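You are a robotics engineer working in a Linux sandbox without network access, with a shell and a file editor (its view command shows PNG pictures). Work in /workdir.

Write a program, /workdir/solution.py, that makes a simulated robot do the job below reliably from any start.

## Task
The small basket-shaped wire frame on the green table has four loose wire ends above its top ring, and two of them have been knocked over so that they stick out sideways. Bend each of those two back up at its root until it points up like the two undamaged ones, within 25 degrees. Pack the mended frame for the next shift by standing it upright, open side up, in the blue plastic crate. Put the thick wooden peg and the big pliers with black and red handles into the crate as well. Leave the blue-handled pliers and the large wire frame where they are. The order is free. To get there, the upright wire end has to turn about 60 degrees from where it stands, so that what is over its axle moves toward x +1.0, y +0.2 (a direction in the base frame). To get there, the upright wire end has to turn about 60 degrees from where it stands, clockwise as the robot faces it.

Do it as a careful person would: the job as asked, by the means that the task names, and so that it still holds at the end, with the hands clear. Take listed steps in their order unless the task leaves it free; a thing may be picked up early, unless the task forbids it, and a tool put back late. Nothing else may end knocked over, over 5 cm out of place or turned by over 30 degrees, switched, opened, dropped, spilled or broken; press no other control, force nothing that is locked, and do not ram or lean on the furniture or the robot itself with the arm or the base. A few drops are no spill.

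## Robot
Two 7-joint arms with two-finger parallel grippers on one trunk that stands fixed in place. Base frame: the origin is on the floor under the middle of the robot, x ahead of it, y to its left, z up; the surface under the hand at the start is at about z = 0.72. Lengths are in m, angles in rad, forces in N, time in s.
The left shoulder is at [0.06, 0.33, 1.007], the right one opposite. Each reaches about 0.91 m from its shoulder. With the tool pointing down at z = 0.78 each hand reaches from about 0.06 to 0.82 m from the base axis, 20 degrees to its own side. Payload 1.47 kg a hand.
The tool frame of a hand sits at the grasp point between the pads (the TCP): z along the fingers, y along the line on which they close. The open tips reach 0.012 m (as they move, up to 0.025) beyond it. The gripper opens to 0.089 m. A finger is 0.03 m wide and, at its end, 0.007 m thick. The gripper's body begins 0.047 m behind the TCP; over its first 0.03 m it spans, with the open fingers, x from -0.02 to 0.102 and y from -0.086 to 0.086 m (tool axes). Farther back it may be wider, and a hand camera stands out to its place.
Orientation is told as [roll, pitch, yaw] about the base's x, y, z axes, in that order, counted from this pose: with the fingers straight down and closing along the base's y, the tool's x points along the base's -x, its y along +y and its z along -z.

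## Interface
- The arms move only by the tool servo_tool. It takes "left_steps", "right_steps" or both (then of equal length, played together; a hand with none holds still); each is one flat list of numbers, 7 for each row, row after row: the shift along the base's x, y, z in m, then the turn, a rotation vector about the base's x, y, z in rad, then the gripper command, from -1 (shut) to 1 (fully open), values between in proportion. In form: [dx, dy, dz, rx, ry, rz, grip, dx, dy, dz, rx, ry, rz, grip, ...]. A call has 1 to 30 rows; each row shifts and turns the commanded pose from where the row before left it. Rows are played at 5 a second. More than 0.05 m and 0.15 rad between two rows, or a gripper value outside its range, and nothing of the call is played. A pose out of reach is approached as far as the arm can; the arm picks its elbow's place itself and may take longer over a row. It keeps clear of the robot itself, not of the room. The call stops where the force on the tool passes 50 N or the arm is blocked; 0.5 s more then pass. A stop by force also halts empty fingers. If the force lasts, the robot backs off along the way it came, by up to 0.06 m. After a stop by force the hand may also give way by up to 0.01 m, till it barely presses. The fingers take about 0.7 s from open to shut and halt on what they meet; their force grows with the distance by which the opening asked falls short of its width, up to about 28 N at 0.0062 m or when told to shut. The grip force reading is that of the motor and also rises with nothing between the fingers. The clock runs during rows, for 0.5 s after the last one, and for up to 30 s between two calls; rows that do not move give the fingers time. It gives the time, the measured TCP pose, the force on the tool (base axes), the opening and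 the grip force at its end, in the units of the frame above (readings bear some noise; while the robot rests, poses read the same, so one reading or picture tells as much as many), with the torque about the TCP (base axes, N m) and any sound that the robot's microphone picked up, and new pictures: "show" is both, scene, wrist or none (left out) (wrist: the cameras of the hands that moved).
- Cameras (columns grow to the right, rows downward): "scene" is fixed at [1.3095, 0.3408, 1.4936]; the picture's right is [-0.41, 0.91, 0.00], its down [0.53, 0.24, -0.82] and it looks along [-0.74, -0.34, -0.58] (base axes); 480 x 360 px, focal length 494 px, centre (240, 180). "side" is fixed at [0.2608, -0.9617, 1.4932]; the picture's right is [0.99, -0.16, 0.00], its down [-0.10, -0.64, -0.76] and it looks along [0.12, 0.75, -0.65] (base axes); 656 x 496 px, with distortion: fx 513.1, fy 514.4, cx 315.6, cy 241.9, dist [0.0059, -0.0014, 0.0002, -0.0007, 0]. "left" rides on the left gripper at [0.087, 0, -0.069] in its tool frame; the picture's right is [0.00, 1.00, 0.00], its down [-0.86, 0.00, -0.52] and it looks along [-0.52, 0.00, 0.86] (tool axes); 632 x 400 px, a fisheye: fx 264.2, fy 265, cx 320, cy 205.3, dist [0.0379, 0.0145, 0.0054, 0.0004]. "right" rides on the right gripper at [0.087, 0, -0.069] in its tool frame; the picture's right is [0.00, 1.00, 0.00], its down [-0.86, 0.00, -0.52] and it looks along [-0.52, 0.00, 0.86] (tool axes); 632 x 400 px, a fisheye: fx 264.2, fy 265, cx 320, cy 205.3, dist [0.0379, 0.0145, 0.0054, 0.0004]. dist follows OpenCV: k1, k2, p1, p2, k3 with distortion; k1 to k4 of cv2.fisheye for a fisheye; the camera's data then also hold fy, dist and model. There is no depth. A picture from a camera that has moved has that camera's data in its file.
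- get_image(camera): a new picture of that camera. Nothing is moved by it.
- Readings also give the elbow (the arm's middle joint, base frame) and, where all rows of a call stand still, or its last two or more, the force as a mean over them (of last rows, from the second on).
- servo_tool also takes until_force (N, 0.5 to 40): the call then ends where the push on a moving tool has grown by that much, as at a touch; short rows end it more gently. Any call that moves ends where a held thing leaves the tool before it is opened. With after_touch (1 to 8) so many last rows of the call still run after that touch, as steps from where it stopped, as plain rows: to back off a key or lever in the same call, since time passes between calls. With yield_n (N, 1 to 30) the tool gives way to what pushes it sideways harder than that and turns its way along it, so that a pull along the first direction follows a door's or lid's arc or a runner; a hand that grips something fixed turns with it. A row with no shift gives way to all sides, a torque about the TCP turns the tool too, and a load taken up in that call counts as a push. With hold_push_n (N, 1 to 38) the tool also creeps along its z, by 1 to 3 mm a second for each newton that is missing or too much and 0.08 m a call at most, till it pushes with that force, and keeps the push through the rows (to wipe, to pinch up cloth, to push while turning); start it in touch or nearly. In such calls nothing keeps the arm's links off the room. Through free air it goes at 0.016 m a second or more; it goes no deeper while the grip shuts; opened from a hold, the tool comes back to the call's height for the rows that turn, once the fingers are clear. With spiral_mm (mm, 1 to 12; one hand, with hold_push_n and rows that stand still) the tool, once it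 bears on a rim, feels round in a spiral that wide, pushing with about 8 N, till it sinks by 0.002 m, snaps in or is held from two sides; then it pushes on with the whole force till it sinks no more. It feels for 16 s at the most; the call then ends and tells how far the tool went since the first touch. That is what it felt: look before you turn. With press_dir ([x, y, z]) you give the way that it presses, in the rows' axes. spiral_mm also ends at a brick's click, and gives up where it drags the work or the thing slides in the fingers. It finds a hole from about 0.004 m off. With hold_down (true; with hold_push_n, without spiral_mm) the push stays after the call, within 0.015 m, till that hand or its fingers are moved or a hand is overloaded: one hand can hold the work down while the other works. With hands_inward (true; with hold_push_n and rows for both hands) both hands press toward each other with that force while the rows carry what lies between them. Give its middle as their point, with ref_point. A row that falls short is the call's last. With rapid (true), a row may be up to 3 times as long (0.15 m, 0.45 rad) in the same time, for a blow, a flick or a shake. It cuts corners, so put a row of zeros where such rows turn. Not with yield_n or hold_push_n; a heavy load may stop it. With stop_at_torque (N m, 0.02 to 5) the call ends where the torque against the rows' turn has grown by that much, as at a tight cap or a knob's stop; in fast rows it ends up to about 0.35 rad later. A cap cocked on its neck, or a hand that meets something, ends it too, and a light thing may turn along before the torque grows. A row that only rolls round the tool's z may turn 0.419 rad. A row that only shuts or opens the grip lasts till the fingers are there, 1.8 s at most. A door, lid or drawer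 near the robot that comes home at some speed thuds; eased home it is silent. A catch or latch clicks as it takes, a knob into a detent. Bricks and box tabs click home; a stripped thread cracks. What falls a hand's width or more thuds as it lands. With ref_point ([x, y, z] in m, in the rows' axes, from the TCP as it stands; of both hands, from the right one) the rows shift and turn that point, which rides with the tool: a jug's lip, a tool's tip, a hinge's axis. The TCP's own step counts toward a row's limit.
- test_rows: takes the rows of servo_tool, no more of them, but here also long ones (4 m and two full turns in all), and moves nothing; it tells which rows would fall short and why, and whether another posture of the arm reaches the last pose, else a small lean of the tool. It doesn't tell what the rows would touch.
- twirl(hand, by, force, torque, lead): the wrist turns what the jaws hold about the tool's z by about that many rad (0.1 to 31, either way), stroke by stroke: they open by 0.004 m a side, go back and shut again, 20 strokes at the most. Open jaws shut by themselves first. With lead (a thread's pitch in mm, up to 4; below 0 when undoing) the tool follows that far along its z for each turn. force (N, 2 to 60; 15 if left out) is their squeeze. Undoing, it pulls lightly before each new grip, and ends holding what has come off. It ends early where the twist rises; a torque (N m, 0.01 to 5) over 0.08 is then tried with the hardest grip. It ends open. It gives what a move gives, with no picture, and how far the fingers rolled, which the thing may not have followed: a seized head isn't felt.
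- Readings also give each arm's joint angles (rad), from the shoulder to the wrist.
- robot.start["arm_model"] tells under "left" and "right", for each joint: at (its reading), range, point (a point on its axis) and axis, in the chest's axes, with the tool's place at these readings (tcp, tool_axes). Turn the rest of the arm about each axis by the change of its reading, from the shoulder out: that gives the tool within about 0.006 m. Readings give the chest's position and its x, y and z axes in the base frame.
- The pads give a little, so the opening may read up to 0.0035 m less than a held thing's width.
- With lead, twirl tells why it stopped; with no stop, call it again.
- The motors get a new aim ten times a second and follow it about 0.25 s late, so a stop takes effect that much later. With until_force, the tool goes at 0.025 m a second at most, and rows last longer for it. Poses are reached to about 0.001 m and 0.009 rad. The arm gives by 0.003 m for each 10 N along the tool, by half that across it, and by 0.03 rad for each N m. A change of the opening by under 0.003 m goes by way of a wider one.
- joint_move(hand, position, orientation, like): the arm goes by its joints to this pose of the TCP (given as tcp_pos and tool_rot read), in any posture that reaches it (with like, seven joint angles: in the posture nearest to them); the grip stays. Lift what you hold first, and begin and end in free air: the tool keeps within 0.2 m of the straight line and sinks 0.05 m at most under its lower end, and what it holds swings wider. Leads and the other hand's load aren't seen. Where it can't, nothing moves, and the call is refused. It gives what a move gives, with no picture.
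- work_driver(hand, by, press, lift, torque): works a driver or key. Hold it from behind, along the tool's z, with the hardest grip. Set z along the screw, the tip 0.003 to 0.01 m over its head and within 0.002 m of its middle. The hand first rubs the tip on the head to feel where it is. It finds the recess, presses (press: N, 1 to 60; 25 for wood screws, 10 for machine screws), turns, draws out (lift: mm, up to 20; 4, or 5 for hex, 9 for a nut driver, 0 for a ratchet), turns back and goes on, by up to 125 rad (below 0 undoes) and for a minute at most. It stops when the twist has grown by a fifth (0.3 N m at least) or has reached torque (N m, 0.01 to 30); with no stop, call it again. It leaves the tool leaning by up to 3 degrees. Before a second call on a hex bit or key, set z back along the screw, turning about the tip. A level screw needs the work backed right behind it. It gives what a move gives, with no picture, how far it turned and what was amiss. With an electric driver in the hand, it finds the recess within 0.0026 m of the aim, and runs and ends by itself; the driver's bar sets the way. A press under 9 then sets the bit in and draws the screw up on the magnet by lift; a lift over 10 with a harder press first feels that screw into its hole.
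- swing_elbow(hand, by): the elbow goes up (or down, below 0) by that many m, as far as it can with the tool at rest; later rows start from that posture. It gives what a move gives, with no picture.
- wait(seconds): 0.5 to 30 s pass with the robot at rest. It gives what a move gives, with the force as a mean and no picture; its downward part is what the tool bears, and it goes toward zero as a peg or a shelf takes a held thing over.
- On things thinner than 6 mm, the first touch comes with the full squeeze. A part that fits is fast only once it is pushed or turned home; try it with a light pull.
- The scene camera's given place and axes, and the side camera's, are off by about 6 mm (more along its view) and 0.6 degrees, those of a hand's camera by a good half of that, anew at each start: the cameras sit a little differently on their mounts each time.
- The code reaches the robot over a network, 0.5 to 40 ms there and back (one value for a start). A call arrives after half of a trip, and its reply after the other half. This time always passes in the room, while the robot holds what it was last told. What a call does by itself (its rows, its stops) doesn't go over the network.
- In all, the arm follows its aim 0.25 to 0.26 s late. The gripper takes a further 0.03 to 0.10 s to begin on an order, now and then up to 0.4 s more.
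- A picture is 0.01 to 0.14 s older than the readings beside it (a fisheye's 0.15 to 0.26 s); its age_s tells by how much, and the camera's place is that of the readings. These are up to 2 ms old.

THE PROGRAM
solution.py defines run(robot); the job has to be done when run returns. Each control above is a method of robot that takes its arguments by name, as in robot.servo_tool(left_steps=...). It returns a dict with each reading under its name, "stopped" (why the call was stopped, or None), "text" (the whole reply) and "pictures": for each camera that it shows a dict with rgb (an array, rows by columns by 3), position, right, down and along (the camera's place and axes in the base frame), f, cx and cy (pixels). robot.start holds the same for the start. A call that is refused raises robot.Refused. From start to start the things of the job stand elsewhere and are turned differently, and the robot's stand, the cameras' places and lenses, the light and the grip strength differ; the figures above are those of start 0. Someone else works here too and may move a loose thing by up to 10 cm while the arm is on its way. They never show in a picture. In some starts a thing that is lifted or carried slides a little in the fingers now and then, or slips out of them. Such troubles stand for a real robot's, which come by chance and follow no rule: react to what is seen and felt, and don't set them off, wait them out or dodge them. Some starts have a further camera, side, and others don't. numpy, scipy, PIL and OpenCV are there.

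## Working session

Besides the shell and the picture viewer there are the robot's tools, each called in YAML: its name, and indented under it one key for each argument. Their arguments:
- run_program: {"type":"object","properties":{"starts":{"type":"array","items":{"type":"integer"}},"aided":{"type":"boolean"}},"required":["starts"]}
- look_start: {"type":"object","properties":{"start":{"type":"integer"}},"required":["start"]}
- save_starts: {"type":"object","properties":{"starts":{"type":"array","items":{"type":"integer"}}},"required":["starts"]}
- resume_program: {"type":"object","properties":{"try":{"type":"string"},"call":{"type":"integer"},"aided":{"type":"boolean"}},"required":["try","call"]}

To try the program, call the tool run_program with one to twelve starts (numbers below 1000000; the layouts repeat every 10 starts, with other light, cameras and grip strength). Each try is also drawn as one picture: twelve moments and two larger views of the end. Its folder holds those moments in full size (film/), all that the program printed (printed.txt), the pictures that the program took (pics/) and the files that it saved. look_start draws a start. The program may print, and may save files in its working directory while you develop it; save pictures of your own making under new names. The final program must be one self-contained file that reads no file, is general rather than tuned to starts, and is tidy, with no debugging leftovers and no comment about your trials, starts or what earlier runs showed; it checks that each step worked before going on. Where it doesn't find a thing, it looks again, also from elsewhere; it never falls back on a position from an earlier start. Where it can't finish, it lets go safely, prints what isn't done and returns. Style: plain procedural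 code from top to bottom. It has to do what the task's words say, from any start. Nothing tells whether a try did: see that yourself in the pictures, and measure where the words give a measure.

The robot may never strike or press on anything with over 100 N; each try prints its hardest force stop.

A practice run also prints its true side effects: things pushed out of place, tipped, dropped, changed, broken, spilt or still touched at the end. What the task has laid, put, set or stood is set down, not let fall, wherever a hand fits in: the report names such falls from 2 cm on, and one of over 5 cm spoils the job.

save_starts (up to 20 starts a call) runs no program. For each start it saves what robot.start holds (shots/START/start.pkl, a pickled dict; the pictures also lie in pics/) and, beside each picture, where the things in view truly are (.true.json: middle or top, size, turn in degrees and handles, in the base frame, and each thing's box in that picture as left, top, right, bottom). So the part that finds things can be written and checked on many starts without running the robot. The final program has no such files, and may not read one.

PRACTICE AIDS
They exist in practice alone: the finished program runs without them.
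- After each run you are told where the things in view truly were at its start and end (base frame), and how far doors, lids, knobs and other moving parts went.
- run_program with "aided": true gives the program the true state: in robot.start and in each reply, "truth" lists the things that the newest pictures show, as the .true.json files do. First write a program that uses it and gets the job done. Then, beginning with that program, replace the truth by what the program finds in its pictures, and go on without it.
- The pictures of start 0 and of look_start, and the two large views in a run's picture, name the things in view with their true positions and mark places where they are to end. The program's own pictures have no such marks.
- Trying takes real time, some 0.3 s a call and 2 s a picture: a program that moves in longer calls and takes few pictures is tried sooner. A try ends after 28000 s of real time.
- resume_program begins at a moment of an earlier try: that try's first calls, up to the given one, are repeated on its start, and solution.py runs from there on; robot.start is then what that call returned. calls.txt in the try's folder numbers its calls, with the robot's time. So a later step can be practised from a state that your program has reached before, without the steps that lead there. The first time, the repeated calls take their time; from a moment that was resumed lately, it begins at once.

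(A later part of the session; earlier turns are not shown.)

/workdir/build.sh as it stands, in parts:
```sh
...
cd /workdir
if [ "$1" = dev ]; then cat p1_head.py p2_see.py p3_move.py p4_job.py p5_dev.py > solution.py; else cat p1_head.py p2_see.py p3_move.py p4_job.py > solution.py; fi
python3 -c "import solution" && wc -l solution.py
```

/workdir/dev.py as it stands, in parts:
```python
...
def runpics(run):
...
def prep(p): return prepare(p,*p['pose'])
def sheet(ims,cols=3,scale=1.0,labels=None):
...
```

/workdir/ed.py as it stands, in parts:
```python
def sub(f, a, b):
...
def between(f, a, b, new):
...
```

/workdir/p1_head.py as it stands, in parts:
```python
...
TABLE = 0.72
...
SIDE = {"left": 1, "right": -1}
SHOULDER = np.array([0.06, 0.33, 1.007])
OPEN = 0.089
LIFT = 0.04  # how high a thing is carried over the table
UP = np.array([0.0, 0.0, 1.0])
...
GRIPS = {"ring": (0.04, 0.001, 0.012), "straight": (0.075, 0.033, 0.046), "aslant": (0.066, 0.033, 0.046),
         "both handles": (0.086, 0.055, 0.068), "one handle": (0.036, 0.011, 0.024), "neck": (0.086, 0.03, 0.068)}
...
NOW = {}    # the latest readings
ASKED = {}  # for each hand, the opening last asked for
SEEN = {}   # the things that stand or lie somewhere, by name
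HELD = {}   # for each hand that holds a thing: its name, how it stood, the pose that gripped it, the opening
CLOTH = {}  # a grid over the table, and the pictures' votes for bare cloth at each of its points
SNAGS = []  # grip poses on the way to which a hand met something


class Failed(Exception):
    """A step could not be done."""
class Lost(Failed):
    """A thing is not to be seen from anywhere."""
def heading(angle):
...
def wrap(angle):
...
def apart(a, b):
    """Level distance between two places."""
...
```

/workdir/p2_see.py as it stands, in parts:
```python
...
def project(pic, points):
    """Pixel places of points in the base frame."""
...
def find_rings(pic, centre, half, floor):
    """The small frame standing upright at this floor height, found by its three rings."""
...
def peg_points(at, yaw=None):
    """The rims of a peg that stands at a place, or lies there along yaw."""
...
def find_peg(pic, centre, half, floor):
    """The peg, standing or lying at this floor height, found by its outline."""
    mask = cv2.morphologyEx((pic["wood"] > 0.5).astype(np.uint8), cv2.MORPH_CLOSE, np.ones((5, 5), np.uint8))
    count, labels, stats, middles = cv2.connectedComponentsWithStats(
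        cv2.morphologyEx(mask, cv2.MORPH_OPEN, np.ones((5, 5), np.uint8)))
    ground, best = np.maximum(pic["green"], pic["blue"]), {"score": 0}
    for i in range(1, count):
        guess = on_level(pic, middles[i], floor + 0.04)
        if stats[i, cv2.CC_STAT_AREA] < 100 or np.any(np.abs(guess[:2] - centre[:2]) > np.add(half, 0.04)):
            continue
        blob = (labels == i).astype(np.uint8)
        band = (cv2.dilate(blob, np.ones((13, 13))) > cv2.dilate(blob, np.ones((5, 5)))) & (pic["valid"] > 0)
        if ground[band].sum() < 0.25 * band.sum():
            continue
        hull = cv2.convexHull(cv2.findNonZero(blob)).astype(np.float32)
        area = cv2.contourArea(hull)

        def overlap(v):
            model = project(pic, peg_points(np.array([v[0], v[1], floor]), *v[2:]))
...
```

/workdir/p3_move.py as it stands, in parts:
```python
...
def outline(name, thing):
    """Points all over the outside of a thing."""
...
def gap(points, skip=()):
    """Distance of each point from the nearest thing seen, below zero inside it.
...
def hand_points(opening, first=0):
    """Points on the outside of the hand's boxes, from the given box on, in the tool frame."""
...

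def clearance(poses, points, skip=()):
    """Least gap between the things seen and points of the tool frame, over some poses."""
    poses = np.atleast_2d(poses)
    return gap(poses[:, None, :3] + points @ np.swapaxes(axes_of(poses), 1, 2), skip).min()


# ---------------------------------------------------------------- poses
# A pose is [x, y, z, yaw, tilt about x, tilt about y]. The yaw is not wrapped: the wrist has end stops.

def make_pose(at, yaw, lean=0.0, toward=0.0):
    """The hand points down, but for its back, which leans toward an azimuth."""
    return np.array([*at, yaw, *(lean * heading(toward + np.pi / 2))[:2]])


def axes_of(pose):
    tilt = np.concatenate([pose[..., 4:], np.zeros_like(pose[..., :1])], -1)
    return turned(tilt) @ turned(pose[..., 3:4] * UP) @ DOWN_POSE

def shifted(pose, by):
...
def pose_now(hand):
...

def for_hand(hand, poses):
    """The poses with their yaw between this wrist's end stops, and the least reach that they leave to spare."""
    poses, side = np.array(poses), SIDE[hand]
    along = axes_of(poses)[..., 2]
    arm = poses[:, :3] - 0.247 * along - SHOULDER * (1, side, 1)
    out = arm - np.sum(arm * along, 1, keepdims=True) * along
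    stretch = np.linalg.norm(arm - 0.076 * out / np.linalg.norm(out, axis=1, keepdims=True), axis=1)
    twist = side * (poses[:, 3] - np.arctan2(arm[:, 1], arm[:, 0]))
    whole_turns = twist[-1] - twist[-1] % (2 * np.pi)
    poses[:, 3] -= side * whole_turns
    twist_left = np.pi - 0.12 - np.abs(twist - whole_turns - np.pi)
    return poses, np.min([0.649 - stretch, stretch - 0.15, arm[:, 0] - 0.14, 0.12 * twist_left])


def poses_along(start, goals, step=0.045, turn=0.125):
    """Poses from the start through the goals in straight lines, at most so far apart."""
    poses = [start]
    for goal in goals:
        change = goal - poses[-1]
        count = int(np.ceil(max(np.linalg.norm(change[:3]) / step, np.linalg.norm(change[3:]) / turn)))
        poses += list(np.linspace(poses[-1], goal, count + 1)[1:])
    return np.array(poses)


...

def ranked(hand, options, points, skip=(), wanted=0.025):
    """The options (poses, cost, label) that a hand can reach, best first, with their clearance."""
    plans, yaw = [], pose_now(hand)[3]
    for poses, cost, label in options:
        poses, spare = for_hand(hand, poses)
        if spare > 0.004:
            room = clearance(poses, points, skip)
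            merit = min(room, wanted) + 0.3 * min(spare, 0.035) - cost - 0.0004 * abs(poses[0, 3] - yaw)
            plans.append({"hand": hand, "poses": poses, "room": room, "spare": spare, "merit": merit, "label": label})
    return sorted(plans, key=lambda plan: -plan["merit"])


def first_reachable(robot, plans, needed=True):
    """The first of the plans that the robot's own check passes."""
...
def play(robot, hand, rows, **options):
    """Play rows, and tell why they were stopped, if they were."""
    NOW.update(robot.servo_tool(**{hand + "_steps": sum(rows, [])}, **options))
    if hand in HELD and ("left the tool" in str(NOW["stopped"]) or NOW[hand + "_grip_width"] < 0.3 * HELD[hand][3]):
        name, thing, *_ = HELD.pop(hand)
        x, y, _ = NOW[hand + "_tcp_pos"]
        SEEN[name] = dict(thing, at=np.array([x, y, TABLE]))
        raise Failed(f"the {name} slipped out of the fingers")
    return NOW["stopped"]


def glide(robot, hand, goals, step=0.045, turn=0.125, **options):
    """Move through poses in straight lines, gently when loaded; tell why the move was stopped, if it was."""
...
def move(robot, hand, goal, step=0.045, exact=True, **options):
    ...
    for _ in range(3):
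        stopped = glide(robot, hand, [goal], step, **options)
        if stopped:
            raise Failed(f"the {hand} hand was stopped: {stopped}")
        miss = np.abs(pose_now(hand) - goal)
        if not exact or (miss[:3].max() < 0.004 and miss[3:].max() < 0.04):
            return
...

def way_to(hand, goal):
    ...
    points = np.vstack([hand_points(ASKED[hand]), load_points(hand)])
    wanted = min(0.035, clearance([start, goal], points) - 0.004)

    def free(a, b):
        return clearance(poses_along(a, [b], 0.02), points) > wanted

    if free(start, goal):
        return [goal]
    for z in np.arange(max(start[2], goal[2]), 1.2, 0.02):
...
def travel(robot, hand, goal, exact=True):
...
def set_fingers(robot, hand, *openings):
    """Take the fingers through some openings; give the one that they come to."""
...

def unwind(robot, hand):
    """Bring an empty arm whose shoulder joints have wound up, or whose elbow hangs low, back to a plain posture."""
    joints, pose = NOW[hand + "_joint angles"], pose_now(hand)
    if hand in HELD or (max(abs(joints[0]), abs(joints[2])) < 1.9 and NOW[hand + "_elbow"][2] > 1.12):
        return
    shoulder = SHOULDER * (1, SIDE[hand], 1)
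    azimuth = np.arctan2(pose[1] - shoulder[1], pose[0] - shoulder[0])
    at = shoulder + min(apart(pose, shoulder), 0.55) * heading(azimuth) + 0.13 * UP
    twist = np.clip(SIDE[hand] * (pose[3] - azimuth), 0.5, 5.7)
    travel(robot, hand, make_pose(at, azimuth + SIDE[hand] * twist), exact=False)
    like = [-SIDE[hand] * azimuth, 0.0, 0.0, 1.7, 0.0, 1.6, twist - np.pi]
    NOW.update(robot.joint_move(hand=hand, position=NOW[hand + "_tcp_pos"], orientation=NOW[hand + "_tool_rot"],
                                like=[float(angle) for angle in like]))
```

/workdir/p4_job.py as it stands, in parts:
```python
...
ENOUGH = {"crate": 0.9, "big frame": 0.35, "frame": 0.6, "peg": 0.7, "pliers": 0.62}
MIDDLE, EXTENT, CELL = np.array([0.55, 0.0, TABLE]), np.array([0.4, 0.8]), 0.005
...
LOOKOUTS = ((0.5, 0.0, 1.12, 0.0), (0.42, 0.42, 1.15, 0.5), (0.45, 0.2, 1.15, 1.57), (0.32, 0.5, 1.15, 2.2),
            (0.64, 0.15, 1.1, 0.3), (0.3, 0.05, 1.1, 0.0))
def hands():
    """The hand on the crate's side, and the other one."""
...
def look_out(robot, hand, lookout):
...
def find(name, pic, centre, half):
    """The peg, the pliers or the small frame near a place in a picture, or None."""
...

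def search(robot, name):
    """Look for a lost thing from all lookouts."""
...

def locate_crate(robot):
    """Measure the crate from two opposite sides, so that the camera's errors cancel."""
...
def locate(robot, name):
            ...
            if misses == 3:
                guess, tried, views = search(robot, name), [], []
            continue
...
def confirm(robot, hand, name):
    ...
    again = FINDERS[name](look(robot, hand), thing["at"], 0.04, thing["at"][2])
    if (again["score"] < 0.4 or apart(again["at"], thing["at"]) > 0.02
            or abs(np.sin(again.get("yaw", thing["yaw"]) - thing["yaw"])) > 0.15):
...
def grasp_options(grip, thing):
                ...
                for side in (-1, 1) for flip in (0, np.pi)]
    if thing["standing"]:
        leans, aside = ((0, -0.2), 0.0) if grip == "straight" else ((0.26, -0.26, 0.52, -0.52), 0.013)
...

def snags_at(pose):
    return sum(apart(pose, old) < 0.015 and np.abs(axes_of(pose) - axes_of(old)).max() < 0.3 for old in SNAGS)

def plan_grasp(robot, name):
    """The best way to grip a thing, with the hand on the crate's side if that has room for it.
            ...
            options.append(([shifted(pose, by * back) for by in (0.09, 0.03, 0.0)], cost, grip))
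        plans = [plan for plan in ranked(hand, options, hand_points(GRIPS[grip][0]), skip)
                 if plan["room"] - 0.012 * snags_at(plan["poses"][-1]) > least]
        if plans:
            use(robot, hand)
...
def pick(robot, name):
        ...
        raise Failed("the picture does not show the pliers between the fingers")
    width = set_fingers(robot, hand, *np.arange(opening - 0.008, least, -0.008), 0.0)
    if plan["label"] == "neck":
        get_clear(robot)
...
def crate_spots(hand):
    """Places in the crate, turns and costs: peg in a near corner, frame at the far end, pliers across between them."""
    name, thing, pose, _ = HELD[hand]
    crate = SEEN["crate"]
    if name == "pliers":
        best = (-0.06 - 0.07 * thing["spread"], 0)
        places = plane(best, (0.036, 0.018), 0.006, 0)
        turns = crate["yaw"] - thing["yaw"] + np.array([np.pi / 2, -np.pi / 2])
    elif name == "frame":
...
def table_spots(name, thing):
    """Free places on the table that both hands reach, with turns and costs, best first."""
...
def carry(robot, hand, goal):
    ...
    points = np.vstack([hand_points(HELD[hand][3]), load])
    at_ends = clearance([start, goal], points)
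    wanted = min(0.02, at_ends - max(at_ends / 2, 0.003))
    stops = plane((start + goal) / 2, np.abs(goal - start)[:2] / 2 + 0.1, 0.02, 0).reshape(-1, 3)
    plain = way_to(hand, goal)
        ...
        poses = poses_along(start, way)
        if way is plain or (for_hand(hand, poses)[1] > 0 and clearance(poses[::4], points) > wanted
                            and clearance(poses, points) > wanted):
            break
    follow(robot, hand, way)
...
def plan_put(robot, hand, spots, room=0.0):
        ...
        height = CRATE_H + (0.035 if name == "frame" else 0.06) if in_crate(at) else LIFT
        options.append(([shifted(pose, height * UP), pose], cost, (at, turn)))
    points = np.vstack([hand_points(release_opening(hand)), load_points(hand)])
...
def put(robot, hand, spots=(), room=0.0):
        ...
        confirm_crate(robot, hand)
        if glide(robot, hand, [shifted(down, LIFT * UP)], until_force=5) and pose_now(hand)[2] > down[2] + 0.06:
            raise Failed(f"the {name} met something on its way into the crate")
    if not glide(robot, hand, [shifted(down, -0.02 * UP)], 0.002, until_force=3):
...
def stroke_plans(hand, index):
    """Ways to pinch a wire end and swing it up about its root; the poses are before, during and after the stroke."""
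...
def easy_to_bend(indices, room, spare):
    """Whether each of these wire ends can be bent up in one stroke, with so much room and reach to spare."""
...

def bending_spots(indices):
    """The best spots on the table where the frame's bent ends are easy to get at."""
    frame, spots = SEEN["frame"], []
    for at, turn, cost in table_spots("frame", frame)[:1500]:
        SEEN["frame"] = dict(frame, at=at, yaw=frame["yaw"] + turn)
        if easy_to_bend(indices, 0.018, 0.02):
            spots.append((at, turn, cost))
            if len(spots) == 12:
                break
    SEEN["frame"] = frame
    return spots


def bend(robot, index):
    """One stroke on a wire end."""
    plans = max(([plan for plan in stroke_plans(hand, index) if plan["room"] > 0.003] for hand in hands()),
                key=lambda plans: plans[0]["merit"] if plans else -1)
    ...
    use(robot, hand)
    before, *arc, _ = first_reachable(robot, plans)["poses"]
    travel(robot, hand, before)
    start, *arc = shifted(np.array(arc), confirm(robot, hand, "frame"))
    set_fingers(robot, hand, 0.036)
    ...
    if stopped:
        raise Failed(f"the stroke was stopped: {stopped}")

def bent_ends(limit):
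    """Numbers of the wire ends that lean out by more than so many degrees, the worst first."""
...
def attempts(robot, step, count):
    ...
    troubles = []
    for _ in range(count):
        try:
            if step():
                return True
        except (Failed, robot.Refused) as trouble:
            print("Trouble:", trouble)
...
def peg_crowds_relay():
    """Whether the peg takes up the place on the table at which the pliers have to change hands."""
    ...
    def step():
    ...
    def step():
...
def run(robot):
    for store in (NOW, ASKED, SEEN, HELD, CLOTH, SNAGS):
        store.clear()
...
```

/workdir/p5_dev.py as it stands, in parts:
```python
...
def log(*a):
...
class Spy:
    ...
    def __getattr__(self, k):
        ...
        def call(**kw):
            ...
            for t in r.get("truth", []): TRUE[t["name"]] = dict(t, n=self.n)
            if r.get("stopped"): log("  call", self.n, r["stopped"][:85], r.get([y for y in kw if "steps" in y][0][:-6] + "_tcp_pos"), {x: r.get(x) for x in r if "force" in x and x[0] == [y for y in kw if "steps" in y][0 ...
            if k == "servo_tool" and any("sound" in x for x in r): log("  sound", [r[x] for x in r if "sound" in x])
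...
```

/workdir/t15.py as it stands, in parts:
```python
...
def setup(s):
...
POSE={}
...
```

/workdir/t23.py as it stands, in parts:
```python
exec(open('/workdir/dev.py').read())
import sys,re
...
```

View /workdir/v/m.png

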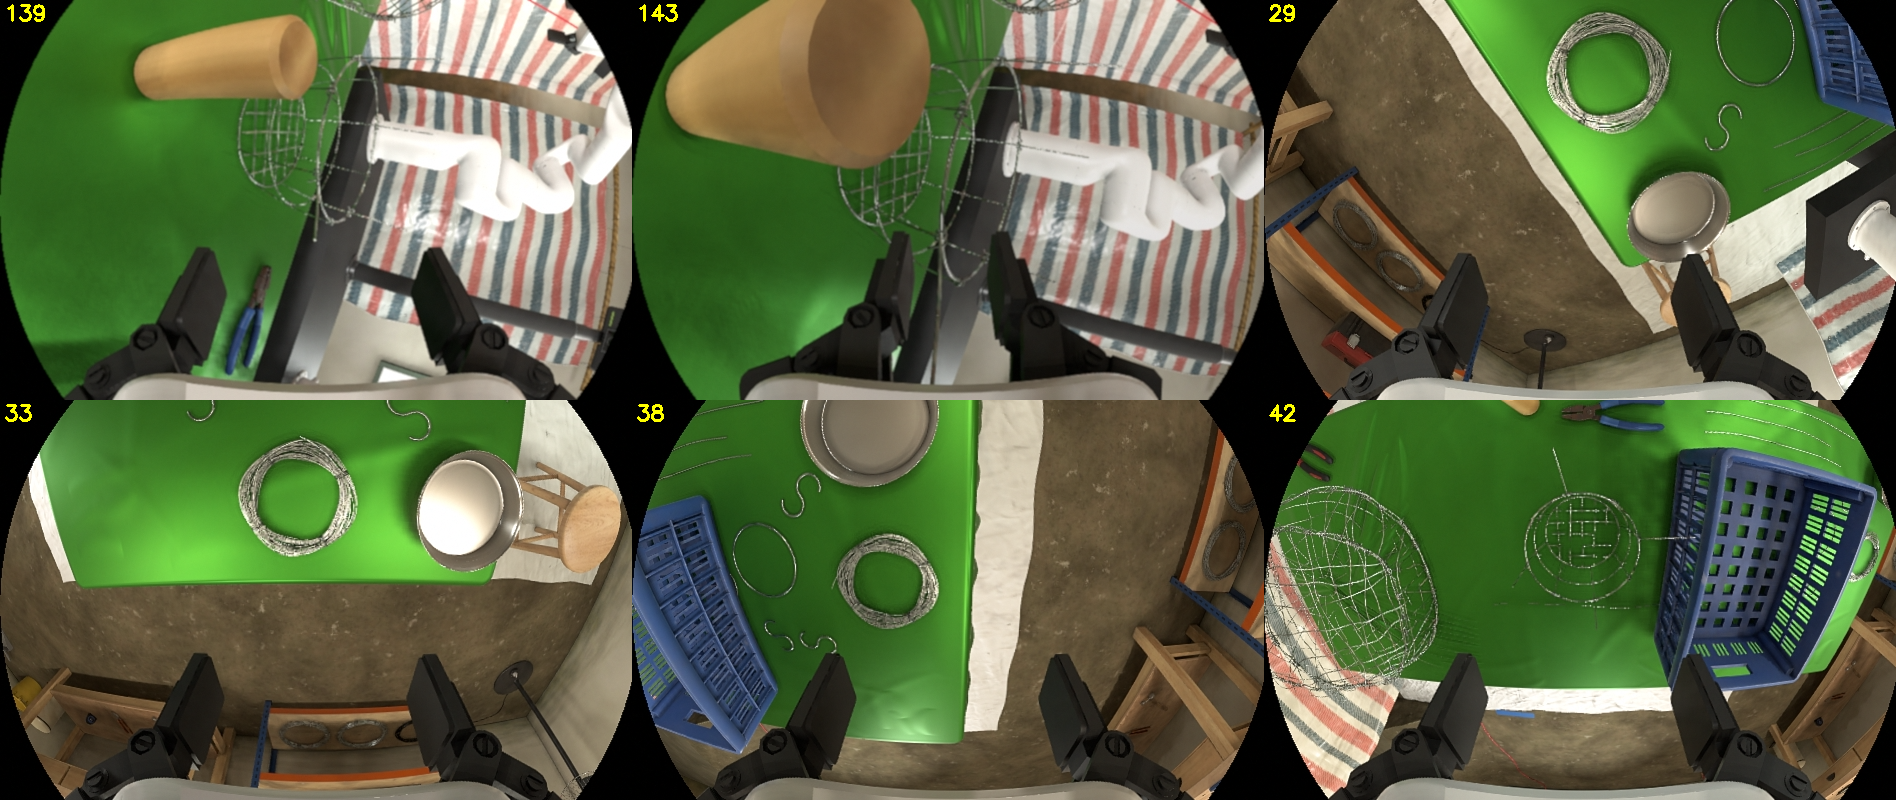

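```bash
cd /workdir && sed -n 30,48p runs/027_start38/log.txt | cut -c1-170; python3 - <<'E'
exec(open('/workdir/dev.py').read())
Q=runpics('027_start38')
ims=[]
for n in (4,8):
    p=prep(Q[n]); r=find_peg(p,MIDDLE,EXTENT,TABLE); print(n,r)
    im=p['rgb'].copy()
    if r['score']: cv2.polylines(im,[cv2.convexHull(project(p,peg_points(r['at'],None if r['standing'] else r['yaw'])).astype(np.int32))],True,(255,0,255),1)
    ims+=[im,np.repeat((p['wood']*255).astype(np.uint8)[...,None],3,-1)]
sheet(ims,2,1.0)
E
```

```text
[132] #75 set_fingers 0.000 right w 0.0616 gf 0.8 F [-0.1, -0.2, 0.0] M [-0.01, 0.01, -0.01] (0.0s)
[134] #76 pick pliers right w 0.0616 gf 19.8 F [0.2, -0.6, -3.6] M [0.05, -0.02, 0.01] (0.9s)
[134] #76 first_reachable None (0.0s)
[134] #77 first_reachable right [ 0.42 -0.22  0.74 -5.29  0.    0.  ]  room 0.041 spare 0.070 merit 0.019 of 347 (0.0s)
[142] #79 carry right w 0.0616 gf 18.9 F [-0.3, 0.0, -3.2] M [0.0, -0.02, 0.01] (0.4s)
[142]   call 80 stopped in row 23 (right hand): the force on the tool changed by as much as was asked [0.4212, -0.2236, 0.7409] {'right_ft_force': [-0.3, -0.1, -3.3], 'ri
[148] #81 set_fingers 0.080 right w 0.08 gf 0.1 F [-0.6, 1.2, -0.8] M [-0.01, 0.02, -0.01] (0.0s)
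[150] #84 set_fingers 0.089 right w 0.089 gf 0.1 F [0.5, -0.1, -0.1] M [0.0, 0.01, -0.02] (0.0s)
[150] #84 put right w 0.089 gf 0.1 F [0.5, -0.1, -0.1] M [0.0, 0.01, -0.02] (0.8s)
[160] #89 first_reachable left [ 0.39 -0.21  0.98  1.57  0.    0.  ]  room 0.053 spare 0.045 merit 0.047 of 297 (0.0s)
[166] #92 locate pliers [ 0.413 -0.24   0.72 ] yaw 235 sc 0.90 spread 0 (1.6s)
[166] #93 first_reachable left [ 0.42 -0.22  0.74  4.1   0.    0.  ]  room 0.037 spare 0.058 merit 0.034 of 2 (0.0s)
[166] #93 plan_grasp left both handles [ 0.42 -0.22  0.74  4.1   0.    0.  ] room 0.037 (0.0s)
[173] #96 confirm pliers [-0.005  0.001] sc 0.94 (0.8s)
[175] #97 set_fingers 0.086 left w 0.0858 gf 0.1 F [-0.5, 0.8, -0.3] M [-0.01, 0.0, 0.02] (0.0s)
[181] #101 pliers_shown 0.95 (0.0s)
[184] #102 set_fingers 0.000 left w 0.0615 gf 20.8 F [0.3, 1.2, 1.9] M [0.03, -0.01, -0.01] (0.0s)
[186] #103 pick pliers left w 0.0615 gf 20.6 F [0.0, 1.4, -3.2] M [-0.01, -0.03, 0.02] (0.9s)
[186] #104 first_reachable left [ 0.52  0.31  0.75  4.71 -0.    0.  ]  room 0.014 spare 0.170 merit 0.024 of 88 (0.0s)
4 {'at': array([0.53667202, 0.83855895, 0.72      ]), 'yaw': np.float64(0.6688198964319327), 'standing': False, 'score': np.float64(0.7012006860196985)}
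8 {'at': array([ 0.25654038, -0.71631764,  0.72      ]), 'yaw': np.float64(1.3056484754300375), 'standing': False, 'score': np.float64(0.23849067660824388)}
```

View /workdir/v/m.png

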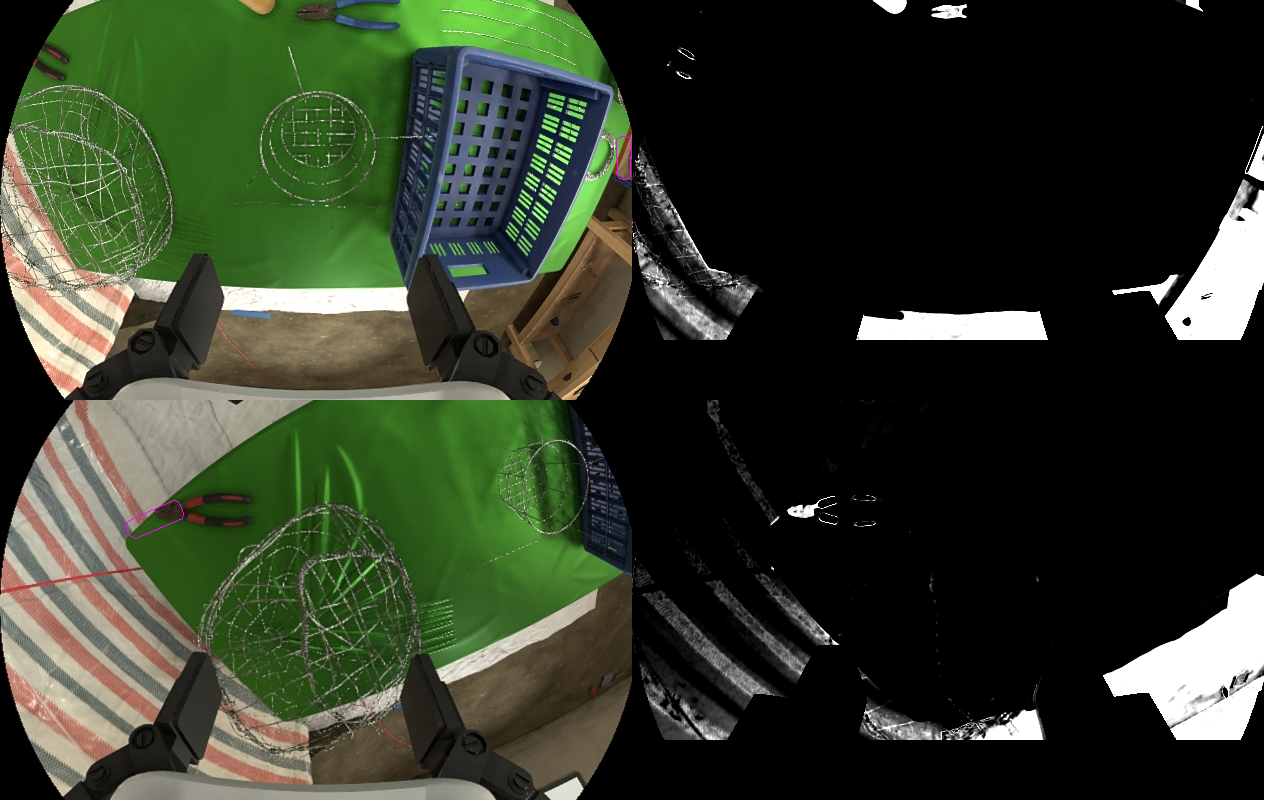

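```bash
cd /workdir && cat > t24.py <<'E'
import sys
src=open('/workdir/t15.py').read().split("if __name__=='__main__':")[0]; exec(src)
def wrist_bend(hand, poses):
    along = axes_of(poses)[..., 2]
    arm = poses[:, :3] - 0.247 * along - SHOULDER * (1, SIDE[hand], 1)
    out = arm - np.sum(arm * along, 1, keepdims=True) * along
    w = arm - 0.076 * out / np.linalg.norm(out, axis=1, keepdims=True); d=np.linalg.norm(w,axis=1)
    pitch=np.arcsin(w[:,2]/d)-np.arccos(np.clip((d*d+.3512**2-.2977**2)/(2*d*.3512),-1,1))-0.222
    h=heading(np.arctan2(w[:,1],w[:,0])); n=h*np.sin(pitch)[:,None]-UP*np.cos(pitch)[:,None]
    return np.sum(along*n,1).min()
for s in map(int,sys.argv[1:]):
    setup(20+s); POSE.update(left=make_pose((.3,.56,1.12),1.4),right=make_pose((.3,-.56,1.12),-1.4))
    if peg_crowds_relay(): SEEN.pop('peg')
    SEEN.pop('pliers')
    for nopeg in (0,1):
        if nopeg: SEEN.pop('peg',None)
        frame=SEEN['frame']; b=bent_ends(10); sp=table_spots('frame',frame); t=time.time(); res=[]
        for k,(at,turn,cost) in enumerate(sp[:1500]):
            SEEN['frame']=dict(frame,at=at,yaw=frame['yaw']+turn); best=[]
            for i in b:
                pl=[(wrist_bend(h,p['poses']),h[0]) for h in hands() for p in stroke_plans(h,i) if p['room']>.018 and p['spare']>.02]
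                if not pl: break
                best.append(max(pl))
            else: res.append((min(x[0] for x in best),k,cost,best,at,turn))
        SEEN['frame']=frame
        ok=[r for r in res if r[0]>0.05]
        print(f"L{s} nopeg{nopeg} spots {len(sp)} easy {len(res)} clean {len(ok)} first cost {res[0][2]:.3f}", f"clean first k {ok[0][1]} cost {ok[0][2]:.3f} {np.round(ok[0][4][:2],2)} {[(round(float(a),2),h) for a,h in ok[0][3]]}" if ok else f"best {max(r[0] for r in res):.2f}", f"{time.time()-t:.0f}s",flush=True)
E
nproc; for a in "0 1" "2 3" "4 5" "6 7" "8 9"; do python3 t24.py $a > /tmp/t24_${a// /}.txt 2>&1 & done; wait; cat /tmp/t24_*.txt
```

```text
2
L0 nopeg0 spots 1467 easy 276 clean 113 first cost 0.013 clean first k 3 cost 0.014 [ 0.57 -0.2 ] [(0.82, 'r'), (0.36, 'l')] 96s
L0 nopeg1 spots 1467 easy 276 clean 113 first cost 0.013 clean first k 3 cost 0.014 [ 0.57 -0.2 ] [(0.82, 'r'), (0.36, 'l')] 100s
L1 nopeg0 spots 1830 easy 352 clean 203 first cost 0.008 clean first k 0 cost 0.008 [ 0.55 -0.12] [(0.73, 'r'), (0.09, 'l')] 105s
L1 nopeg1 spots 2063 easy 362 clean 208 first cost 0.003 clean first k 0 cost 0.003 [ 0.59 -0.08] [(0.48, 'l'), (0.67, 'r')] 48s
L2 nopeg0 spots 1205 easy 166 clean 78 first cost 0.024 clean first k 5 cost 0.024 [ 0.47 -0.2 ] [(0.39, 'l'), (0.87, 'r')] 79s
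L2 nopeg1 spots 1691 easy 240 clean 124 first cost 0.015 clean first k 11 cost 0.015 [ 0.53 -0.12] [(0.67, 'r'), (0.16, 'l')] 97s
L3 nopeg0 spots 1350 easy 118 clean 65 first cost 0.011 clean first k 301 cost 0.035 [ 0.45 -0.14] [(0.06, 'l'), (0.87, 'r')] 76s
L3 nopeg1 spots 1711 easy 151 clean 85 first cost 0.008 clean first k 2 cost 0.008 [ 0.47 -0.16] [(0.41, 'l'), (0.89, 'r')] 75s
L4 nopeg0 spots 947 easy 70 clean 39 first cost 0.026 clean first k 185 cost 0.044 [ 0.51 -0.18] [(0.86, 'r'), (0.46, 'l')] 55s
L4 nopeg1 spots 1718 easy 173 clean 102 first cost 0.003 clean first k 5 cost 0.003 [ 0.49 -0.16] [(0.88, 'r'), (0.45, 'l')] 85s
L5 nopeg0 spots 1394 easy 246 clean 89 first cost 0.012 clean first k 0 cost 0.012 [ 0.57 -0.18] [(0.29, 'l'), (0.09, 'r')] 87s
L5 nopeg1 spots 1394 easy 246 clean 89 first cost 0.012 clean first k 0 cost 0.012 [ 0.57 -0.18] [(0.29, 'l'), (0.09, 'r')] 83s
L6 nopeg0 spots 996 easy 63 clean 47 first cost 0.038 clean first k 51 cost 0.042 [ 0.43 -0.14] [(0.91, 'r'), (0.62, 'l')] 57s
L6 nopeg1 spots 1572 easy 146 clean 101 first cost 0.017 clean first k 5 cost 0.017 [ 0.45 -0.12] [(0.9, 'r'), (0.42, 'l')] 83s
L7 nopeg0 spots 1505 easy 226 clean 130 first cost 0.014 clean first k 3 cost 0.014 [ 0.49 -0.18] [(0.78, 'r'), (0.2, 'l')] 96s
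L7 nopeg1 spots 1859 easy 265 clean 138 first cost 0.005 clean first k 12 cost 0.005 [ 0.53 -0.16] [(0.77, 'r'), (0.16, 'l')] 87s
L8 nopeg0 spots 1656 easy 135 clean 83 first cost 0.012 clean first k 4 cost 0.012 [ 0.47 -0.16] [(0.88, 'r'), (0.11, 'l')] 89s
L8 nopeg1 spots 1914 easy 185 clean 120 first cost 0.008 clean first k 1 cost 0.008 [ 0.47 -0.16] [(0.88, 'r'), (0.41, 'l')] 88s
L9 nopeg0 spots 1949 easy 256 clean 129 first cost 0.009 clean first k 6 cost 0.009 [ 0.55 -0.1 ] [(0.5, 'l'), (0.67, 'r')] 96s
L9 nopeg1 spots 2073 easy 271 clean 137 first cost 0.004 clean first k 1 cost 0.004 [ 0.53 -0.16] [(0.86, 'r'), (0.49, 'l')] 63s
```

```bash
cd /workdir && cat > t25.py <<'E'
exec(open('/workdir/dev.py').read())
import re
rng=np.random.default_rng(0); good=[]; bad=[]
for run in ['026_start11','026_start12','027_start31','027_start34','027_start35','027_start36','027_start37','027_start38','027_start39','027_start40']:
    P=runpics(run); L=open(f'runs/{run}/log.txt').read()
    for n,sc in re.findall(r'#(\d+) confirm frame .* sc ([\d.]+)',L):
        good.append(float(sc)); p=P[int(n)]; at=p['seen']['frame']['at']; pic=prep(p)
        for k in range(6):
            g=at+rng.uniform(.045,.1)*heading(rng.uniform(0,6.28)); r=find_rings(pic,g,.04,at[2])
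            bad.append((r['score'],apart(r['at'],g)))
bad=np.array(bad); print(np.sort(good)[:25]); print(len(bad), np.round(np.sort(bad[bad[:,1]<.02,0])[::-1][:25],2), (bad[:,1]<.02).mean())
E
python3 t25.py
```

```text
[0.41 0.41 0.41 0.44 0.65 0.68 0.69 0.71 0.72 0.72 0.72 0.73 0.74 0.74 0.74 0.74 0.74 0.75 0.76 0.77 0.77 0.78 0.8  0.8  0.81]
528 [0.17 0.14 0.12 0.11 0.11 0.11 0.11 0.11 0.11 0.11 0.1  0.1  0.1  0.09 0.09 0.09 0.09 0.09 0.08 0.08 0.08 0.08 0.08 0.07 0.07] 0.11742424242424243
```

```bash
cd /workdir && for f in p1_head p2_see p3_move p4_job; do cp $f.py bak/${f}_027.py; done && python3 - <<'E'
from ed import *
f='p1_head.py'
sub(f,'''SNAGS = []  # grip poses on the way to which a hand met something
''','''SNAGS = []  # poses that were tried and should rather not be tried again
JOLTS = []  # places at which a hand ran hard into something
''')
f='p2_see.py'
sub(f,'''        if stats[i, cv2.CC_STAT_AREA] < 100 or np.any(np.abs(guess[:2] - centre[:2]) > np.add(half, 0.04)):
            continue
''','''        left, _, width, _, area = stats[i]
        cut_off = left == 0 or left + width == mask.shape[1]
        if area < 100 or cut_off or np.any(np.abs(guess[:2] - centre[:2]) > np.add(half, 0.04)):
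            continue
''')
f='p3_move.py'
sub(f,'''    name, thing, pose, _ = HELD[hand]
    return (outline(name, thing) - pose[:3]) @ axes_of(pose)
''','''    name, thing, pose, _ = HELD[hand]
    points = outline(name, thing)
    if "droop" in thing:
        points = np.vstack([points, points - thing["droop"] * UP])
    return (points - pose[:3]) @ axes_of(pose)
''')
between(f,'def clearance(poses','# ---------------------------------------------------------------- poses','''def clearance(poses, points, skip=()):
    """For each pose, the least gap between the things seen and some points of the tool frame."""
    poses = np.atleast_2d(poses)
    return gap(poses[:, None, :3] + points @ np.swapaxes(axes_of(poses), 1, 2), skip).min(1)


def keeps_clear(poses, ends, points, wanted):
    """Whether poses keep so far from each thing; less will do near an end of the way that is closer to it."""
    for name in SEEN:
        others = set(SEEN) - {name}
        near = [clearance(end, points, others) - 0.004 + 0.2 * apart(poses.T, end) for end in ends]
        if np.any(clearance(poses, points, others) < np.minimum(np.min(near, 0), wanted)):
            return False
    return True


''')
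between(f,'def for_hand(','def poses_along','''def for_hand(hand, poses):
    """The poses with their yaw between this wrist's end stops, and the least reach that they leave to spare.

    Reach also runs out where the hand comes in line with the forearm, as the wrist may flip over there.
    """
    poses, side = np.array(poses), SIDE[hand]
    along = axes_of(poses)[..., 2]
    arm = poses[:, :3] - 0.247 * along - SHOULDER * (1, side, 1)
    out = arm - np.sum(arm * along, 1, keepdims=True) * along
    wrist = arm - 0.076 * out / np.linalg.norm(out, axis=1, keepdims=True)
    stretch, azimuth = np.linalg.norm(wrist, axis=1), np.arctan2(arm[:, 1], arm[:, 0])
    sag = np.arccos(np.clip((stretch ** 2 + FOREARM ** 2 - UPPER_ARM ** 2) / (2 * stretch * FOREARM), -1, 1))
    pitch = np.arcsin(wrist[:, 2] / stretch) - sag - 0.222
    bent = np.sum(along * heading(azimuth), 1) * np.sin(pitch) - along[:, 2] * np.cos(pitch)
    twist = side * (poses[:, 3] - azimuth)
    whole_turns = twist[-1] - twist[-1] % (2 * np.pi)
    poses[:, 3] -= side * whole_turns
    twist_left = np.pi - 0.12 - np.abs(twist - whole_turns - np.pi)
    limits = UPPER_ARM + FOREARM - stretch, stretch - 0.15, arm[:, 0] - 0.14, 0.12 * twist_left, 0.1 * bent + 0.008
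    return poses, np.min(limits)


''')
sub(f,'''def ranked(hand, options''','''def snags_among(poses):
    return sum(np.linalg.norm(pose[:3] - old[:3]) < 0.015 and np.abs(axes_of(pose) - axes_of(old)).max() < 0.3
               for old in SNAGS for pose in poses)


def ranked(hand, options''')
sub(f,'''            room = clearance(poses, points, skip)
            merit = min(room, wanted) + 0.3''','''            room = min(clearance(poses, points, skip).min(), wanted) - 0.012 * snags_among(poses)
            merit = room + 0.3''')
sub(f,'best first, with their clearance."""','best first, with their room up to that wanted."""')
sub(f,'''    NOW.update(robot.servo_tool(**{hand + "_steps": sum(rows, [])}, **options))
''','''    NOW.update(robot.servo_tool(**{hand + "_steps": sum(rows, [])}, **options))
    if "passed its limit" in str(NOW["stopped"]):
        JOLTS.append(NOW[hand + "_tcp_pos"])
''')
sub(f,'''        stopped = glide(robot, hand, [goal], step, **options)
        if stopped:
            raise Failed(f"the {hand} hand was stopped: {stopped}")
''','''        if glide(robot, hand, [goal], step, **options):
            raise Failed(f"the {hand} hand was stopped on its way")
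''')
between(f,'    wanted = min(0.035, clearance([start, goal]','    if free(start, goal):','''
    def free(a, b):
        return keeps_clear(poses_along(a, [b], 0.02), (start, goal), points, 0.035)

''')
s=open(f).read(); s=s[:s.index('def unwind(')]+'''def unwind(robot, hand):
    """Bring an empty arm back to a plain posture if its shoulder has wound up, its elbow sunk or its wrist flipped."""
    joints, pose = NOW[hand + "_joint angles"], pose_now(hand)
    plain = max(abs(joints[0]), abs(joints[2]), abs(joints[4])) < 1.9 and NOW[hand + "_elbow"][2] > 1.12
    if plain or hand in HELD:
        return
    shoulder = SHOULDER * (1, SIDE[hand], 1)
    azimuth = np.arctan2(pose[1] - shoulder[1], pose[0] - shoulder[0])
    at = shoulder + min(apart(pose, shoulder), 0.5) * heading(azimuth) + 0.15 * UP
    twist = np.clip(SIDE[hand] * (pose[3] - azimuth), 0.5, 5.7)
    yaw = azimuth + SIDE[hand] * twist
    for high in (make_pose(at, yaw), np.array([*at, *pose[3:]]), None):   # a move by the joints swings wide
        if NOW[hand + "_tcp_pos"][2] > at[2] - 0.05 and apart(NOW[hand + "_tcp_pos"], at) < 0.1:
            break
        if high is None:
            raise Failed(f"the {hand} arm does not get up")
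        travel(robot, hand, high, exact=False)
    like = [-SIDE[hand] * azimuth, 0.0, 0.0, 1.7, 0.0, 1.6, twist - np.pi]
    NOW.update(robot.joint_move(hand=hand, position=at.tolist(), orientation=[0.0, 0.0, float(wrap(yaw))],
                                like=[float(angle) for angle in like]))
    if NOW["stopped"]:
        raise Failed(f"the {hand} arm was stopped on its way")
'''; open(f,'w').write(s)
sub('p1_head.py','''OPEN = 0.089
''','''UPPER_ARM, FOREARM = 0.298, 0.351
OPEN = 0.089
''')
f='p4_job.py'
between(f,'def search(robot, name):','def locate_crate','''def search(robot, name, doubted=None):
    """Look for a lost thing from all lookouts; a place that is doubted counts only if there is no other."""
    found = None
    for hand, lookout in itertools.product(hands(), LOOKOUTS):
        found = find(name, look_out(robot, hand, lookout), MIDDLE, EXTENT) or found
        if found and (doubted is None or apart(found["at"], doubted) > 0.06):
            break
    if not found:
        raise Lost(f"no picture shows the {name}")
    return found


''')
sub(f,'guess, tried, views = search(robot, name), [], []','guess, tried, views = search(robot, name, guess["at"]), [], []')
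sub(f,'''    if (again["score"] < 0.4 or''','''    if (again["score"] < ENOUGH[name] - 0.3 or''')
between(f,'def snags_at(pose):','def plan_grasp','')
sub(f,'''        plans = [plan for plan in ranked(hand, options, hand_points(GRIPS[grip][0]), skip)
                 if plan["room"] - 0.012 * snags_at(plan["poses"][-1]) > least]
''','''        plans = [plan for plan in ranked(hand, options, hand_points(GRIPS[grip][0]), skip) if plan["room"] > least]
''')
sub(f,'''    width = set_fingers(robot, hand, *np.arange(opening - 0.008, least, -0.008), 0.0)
''','''    set_fingers(robot, hand, *np.arange(opening - 0.008, least, -0.008))
    width = set_fingers(robot, hand, 0.0)
''')
sub(f,'''    at_ends = clearance([start, goal], points)
    wanted = min(0.02, at_ends - max(at_ends / 2, 0.003))
''','')
sub(f,'''        if way is plain or (for_hand(hand, poses)[1] > 0 and clearance(poses[::4], points) > wanted
                            and clearance(poses, points) > wanted):
''','''        if way is plain or (for_hand(hand, poses)[1] > 0
                            and all(keeps_clear(some, (start, goal), points, 0.02) for some in (poses[::4], poses))):
''')
sub(f,'''        options.append(([shifted(pose, height * UP), pose], cost, (at, turn)))''','''        options.append(([shifted(pose, (height + thing.get("droop", 0)) * UP), pose], cost, (at, turn)))''')
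sub(f,'''        if glide(robot, hand, [shifted(down, LIFT * UP)], until_force=5) and pose_now(hand)[2] > down[2] + 0.06:
            raise''','''        low = shifted(down, (LIFT + thing.get("droop", 0)) * UP)
        if glide(robot, hand, [low], until_force=5) and pose_now(hand)[2] > low[2] + 0.02:
            thing["droop"] = pose_now(hand)[2] - down[2]   # it may hang that much lower than it did
            raise''')
sub(f,'''    before, *arc, _ = first_reachable(robot, plans)["poses"]
''','''    before, *arc, _ = first_reachable(robot, plans)["poses"]
    SNAGS.append(arc[0])   # should the end stay down, it is taken another way
''')
sub(f,'''        raise Failed(f"the stroke was stopped: {stopped}")''','''        raise Failed("a stroke on a wire end was stopped")''')
sub(f,'''    for _ in range(count):
        try:
            if step():''','''    for _ in range(count):
        if len(JOLTS) > 2:
            break
        try:
            if step():''')
sub(f,'(NOW, ASKED, SEEN, HELD, CLOTH, SNAGS)','(NOW, ASKED, SEEN, HELD, CLOTH, SNAGS, JOLTS)')
between(f,'def bending_spots(indices):','def bend(robot','''def bending_spots(indices):
    """The best spots on the table where the frame's bent ends are easy to get at."""
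    frame, spots = SEEN["frame"], []
    free = table_spots("frame", frame)[:1500]
    for room, spare in ((0.018, 0.018), (0.012, 0.008)):
        for at, turn, cost in free:
            SEEN["frame"] = dict(frame, at=at, yaw=frame["yaw"] + turn)
            if len(spots) < 12 and easy_to_bend(indices, room, spare):
                spots.append((at, turn, cost))
        if spots:
            break
    SEEN["frame"] = frame
    return spots


''')
f='p5_dev.py'
sub(f,'if r.get("stopped"): log("  call"','if r.get("stopped") and k != "servo_tool": log("  call", self.n, k, r["stopped"])\n            elif r.get("stopped"): log("  call"')
E
./build.sh dev; sed -i 's/\[.room.\]:.3f} zmax/["room"]:.3f} zmax/' t15.py; git diff --no-index --stat bak/p4_job_027.py p4_job.py | tail -1; (python3 t15.py 0 1 2 3 4 > /tmp/a.txt 2>&1 &  python3 t15.py 5 6 7 8 9 > /tmp/b.txt 2>&1; wait); cat /tmp/a.txt /tmp/b.txt | cut -c1-260
```

```text
1463 solution.py
L0 | peg l str 0.025 > C[-0.13 -0.04] r0.009 zmax 0.24 turn 1.8 1s | pli r one 0.008 > [ 0.43 -0.26] r0.025 zmax 0.04 turn 0.0 0s | pli l bot 0.025 > C[-0.05 -0.01] r0.012 zmax 0.24 turn 0.1 0s
   spots 12 2s | fra l rin 0.012 > [ 0.57 -0.2 ] r0.025 zmax 0.04 turn 0.3 0s [[('l', 52, 0.02, (0.024))], [('r', 90, (0.017), (0.057))]]
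   | fra l rin 0.009 > C[ 0.07 -0.  ] r0.022 zmax 0.22 turn 0.2 0s
L1 | pli r bot 0.018 > [ 0.49 -0.16] r0.025 zmax 0.34 turn 0.0 1s | pli l bot 0.025 > C[-0.06  0.01] r0.014 zmax 0.24 turn 0.1 1s
   spots 12 1s | fra l rin 0.012 > [ 0.55 -0.12] r0.025 zmax 0.04 turn 0.7 0s [[('r', 70, 0.02, (0.058))], [('l', -52, 0.02, (0.019))]]
   | fra l rin 0.009 > C[0.07 0.  ] r0.025 zmax 0.22 turn 0.3 0s | peg l asl 0.025 > C[-0.12 -0.04] r0.002 zmax 0.24 turn 1.1 1s
L2 | pli l bot 0.025 > C[-0.06  0.  ] r0.025 zmax 0.24 turn 0.1 0s
   spots 12 3s | fra l rin 0.012 > [ 0.47 -0.2 ] r0.025 zmax 0.04 turn 1.0 0s [[('l', -70, 0.02, (0.047))], [('r', 70, 0.02, (0.08))]]
   | fra l rin 0.009 > C[ 0.07 -0.  ] r0.025 zmax 0.22 turn 0.0 0s | peg l str 0.025 > C[-0.13 -0.02] r0.021 zmax 0.24 turn 3.4 1s
L3 | pli r one 0.025 > [ 0.41 -0.22] r0.025 zmax 0.04 turn 0.7 0s | pli l bot 0.025 > C[-0.06 -0.01] r0.014 zmax 0.24 turn 0.2 0s
   spots 12 8s | fra l rin 0.014 > [ 0.43 -0.12] r0.025 zmax 0.04 turn 1.0 0s [[('l', -52, 0.02, (0.021))], [('r', 70, 0.02, (0.047))]]
   | fra l rin 0.009 > C[ 0.07 -0.  ] r0.025 zmax 0.22 turn 3.2 0s | peg l str 0.025 > C[-0.13 -0.02] r0.021 zmax 0.24 turn 2.1 1s
L4 | pli r bot 0.025 > [ 0.39 -0.22] r0.025 zmax 0.04 turn 0.3 0s | pli l bot 0.025 > C[-0.06 -0.01] r0.014 zmax 0.24 turn 0.3 0s
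   spots 12 8s | fra l rin 0.012 > [ 0.51 -0.18] r0.022 zmax 0.16 turn 1.0 0s [[('r', 90, 0.02, (0.028))], [('l', -70, 0.02, (0.046))]]
   | fra l rin 0.009 > C[0.07 0.  ] r0.025 zmax 0.22 turn 0.0 1s | peg l str 0.025 > C[-0.13 -0.02] r0.021 zmax 0.24 turn 3.1 1s
L5 | peg l str 0.025 > C[-0.13 -0.04] r0.009 zmax 0.24 turn 1.7 1s | pli r one 0.023 > [ 0.43 -0.24] r0.025 zmax 0.04 turn 2.8 1s | pli l bot 0.025 > C[-0.05 -0.01] r0.012 zmax 0.24 turn 2.7 1s
   spots 12 3s | fra l rin 0.014 > [ 0.57 -0.18] r0.025 zmax 0.04 turn 0.7 0s [[('l', 52, 0.02, (0.026))], [('r', 90, (0.017), (0.052))]]
   | fra l rin 0.009 > C[ 0.07 -0.  ] r0.022 zmax 0.22 turn 0.0 0s
L6 | pli l bot 0.025 > C[-0.06 -0.01] r0.014 zmax 0.24 turn 0.0 1s
   spots 12 3s | fra l rin 0.012 > [ 0.43 -0.14] r0.025 zmax 0.04 turn 1.0 0s [[('r', 70, 0.02, (0.045))], [('l', -70, 0.02, (0.047))]]
   | fra l rin 0.009 > C[ 0.07 -0.  ] r0.025 zmax 0.22 turn 0.0 1s | peg l str 0.025 > C[-0.13 -0.04] r0.009 zmax 0.24 turn 1.6 1s
L7 | pli r one 0.025 > [ 0.43 -0.24] r0.025 zmax 0.04 turn 0.3 0s | pli l bot 0.025 > C[-0.06 -0.01] r0.014 zmax 0.24 turn 0.2 0s
   spots 12 1s | fra l rin 0.012 > [ 0.49 -0.18] r0.025 zmax 0.04 turn 0.7 0s [[('r', 70, 0.02, (0.032))], [('l', -70, (0.019), (0.029))]]
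   | fra l rin 0.009 > C[ 0.07 -0.  ] r0.025 zmax 0.22 turn 0.2 0s | peg l asl 0.025 > C[-0.12 -0.04] r0.002 zmax 0.24 turn 0.5 1s
L8 | pli r bot 0.024 > [ 0.41 -0.22] r0.025 zmax 0.34 turn 0.0 1s | pli l bot 0.025 > C[-0.06 -0.01] r0.014 zmax 0.24 turn 0.6 0s
   spots 12 2s | fra l rin 0.012 > [ 0.49 -0.16] r0.025 zmax 0.04 turn 1.0 0s [[('r', 70, 0.02, (0.081))], [('l', -70, 0.02, (0.051))]]
   | fra l rin 0.009 > C[ 0.07 -0.  ] r0.025 zmax 0.22 turn 0.0 0s | peg l str 0.025 > C[-0.13 -0.04] r0.009 zmax 0.24 turn 1.6 1s
L9 | pli r one 0.025 > [ 0.41 -0.22] r0.025 zmax 0.04 turn 0.0 0s | pli l bot 0.025 > C[-0.06  0.01] r0.014 zmax 0.24 turn 0.0 1s
   spots 12 2s | fra l rin 0.012 > [ 0.51 -0.16] r0.025 zmax 0.04 turn 1.0 0s [[('r', 90, 0.02, (0.029))], [('l', -70, 0.02, (0.05))]]
   | fra l rin 0.009 > C[ 0.07 -0.  ] r0.025 zmax 0.22 turn 0.0 0s | peg r asl 0.025 > [ 0.51 -0.14] r0.025 zmax 0.04 turn 0.0 0s | peg l str 0.025 > C[-0.13  0.04] r0.009 zmax 0.24 turn 1.6 1sbash: git: command not found
```

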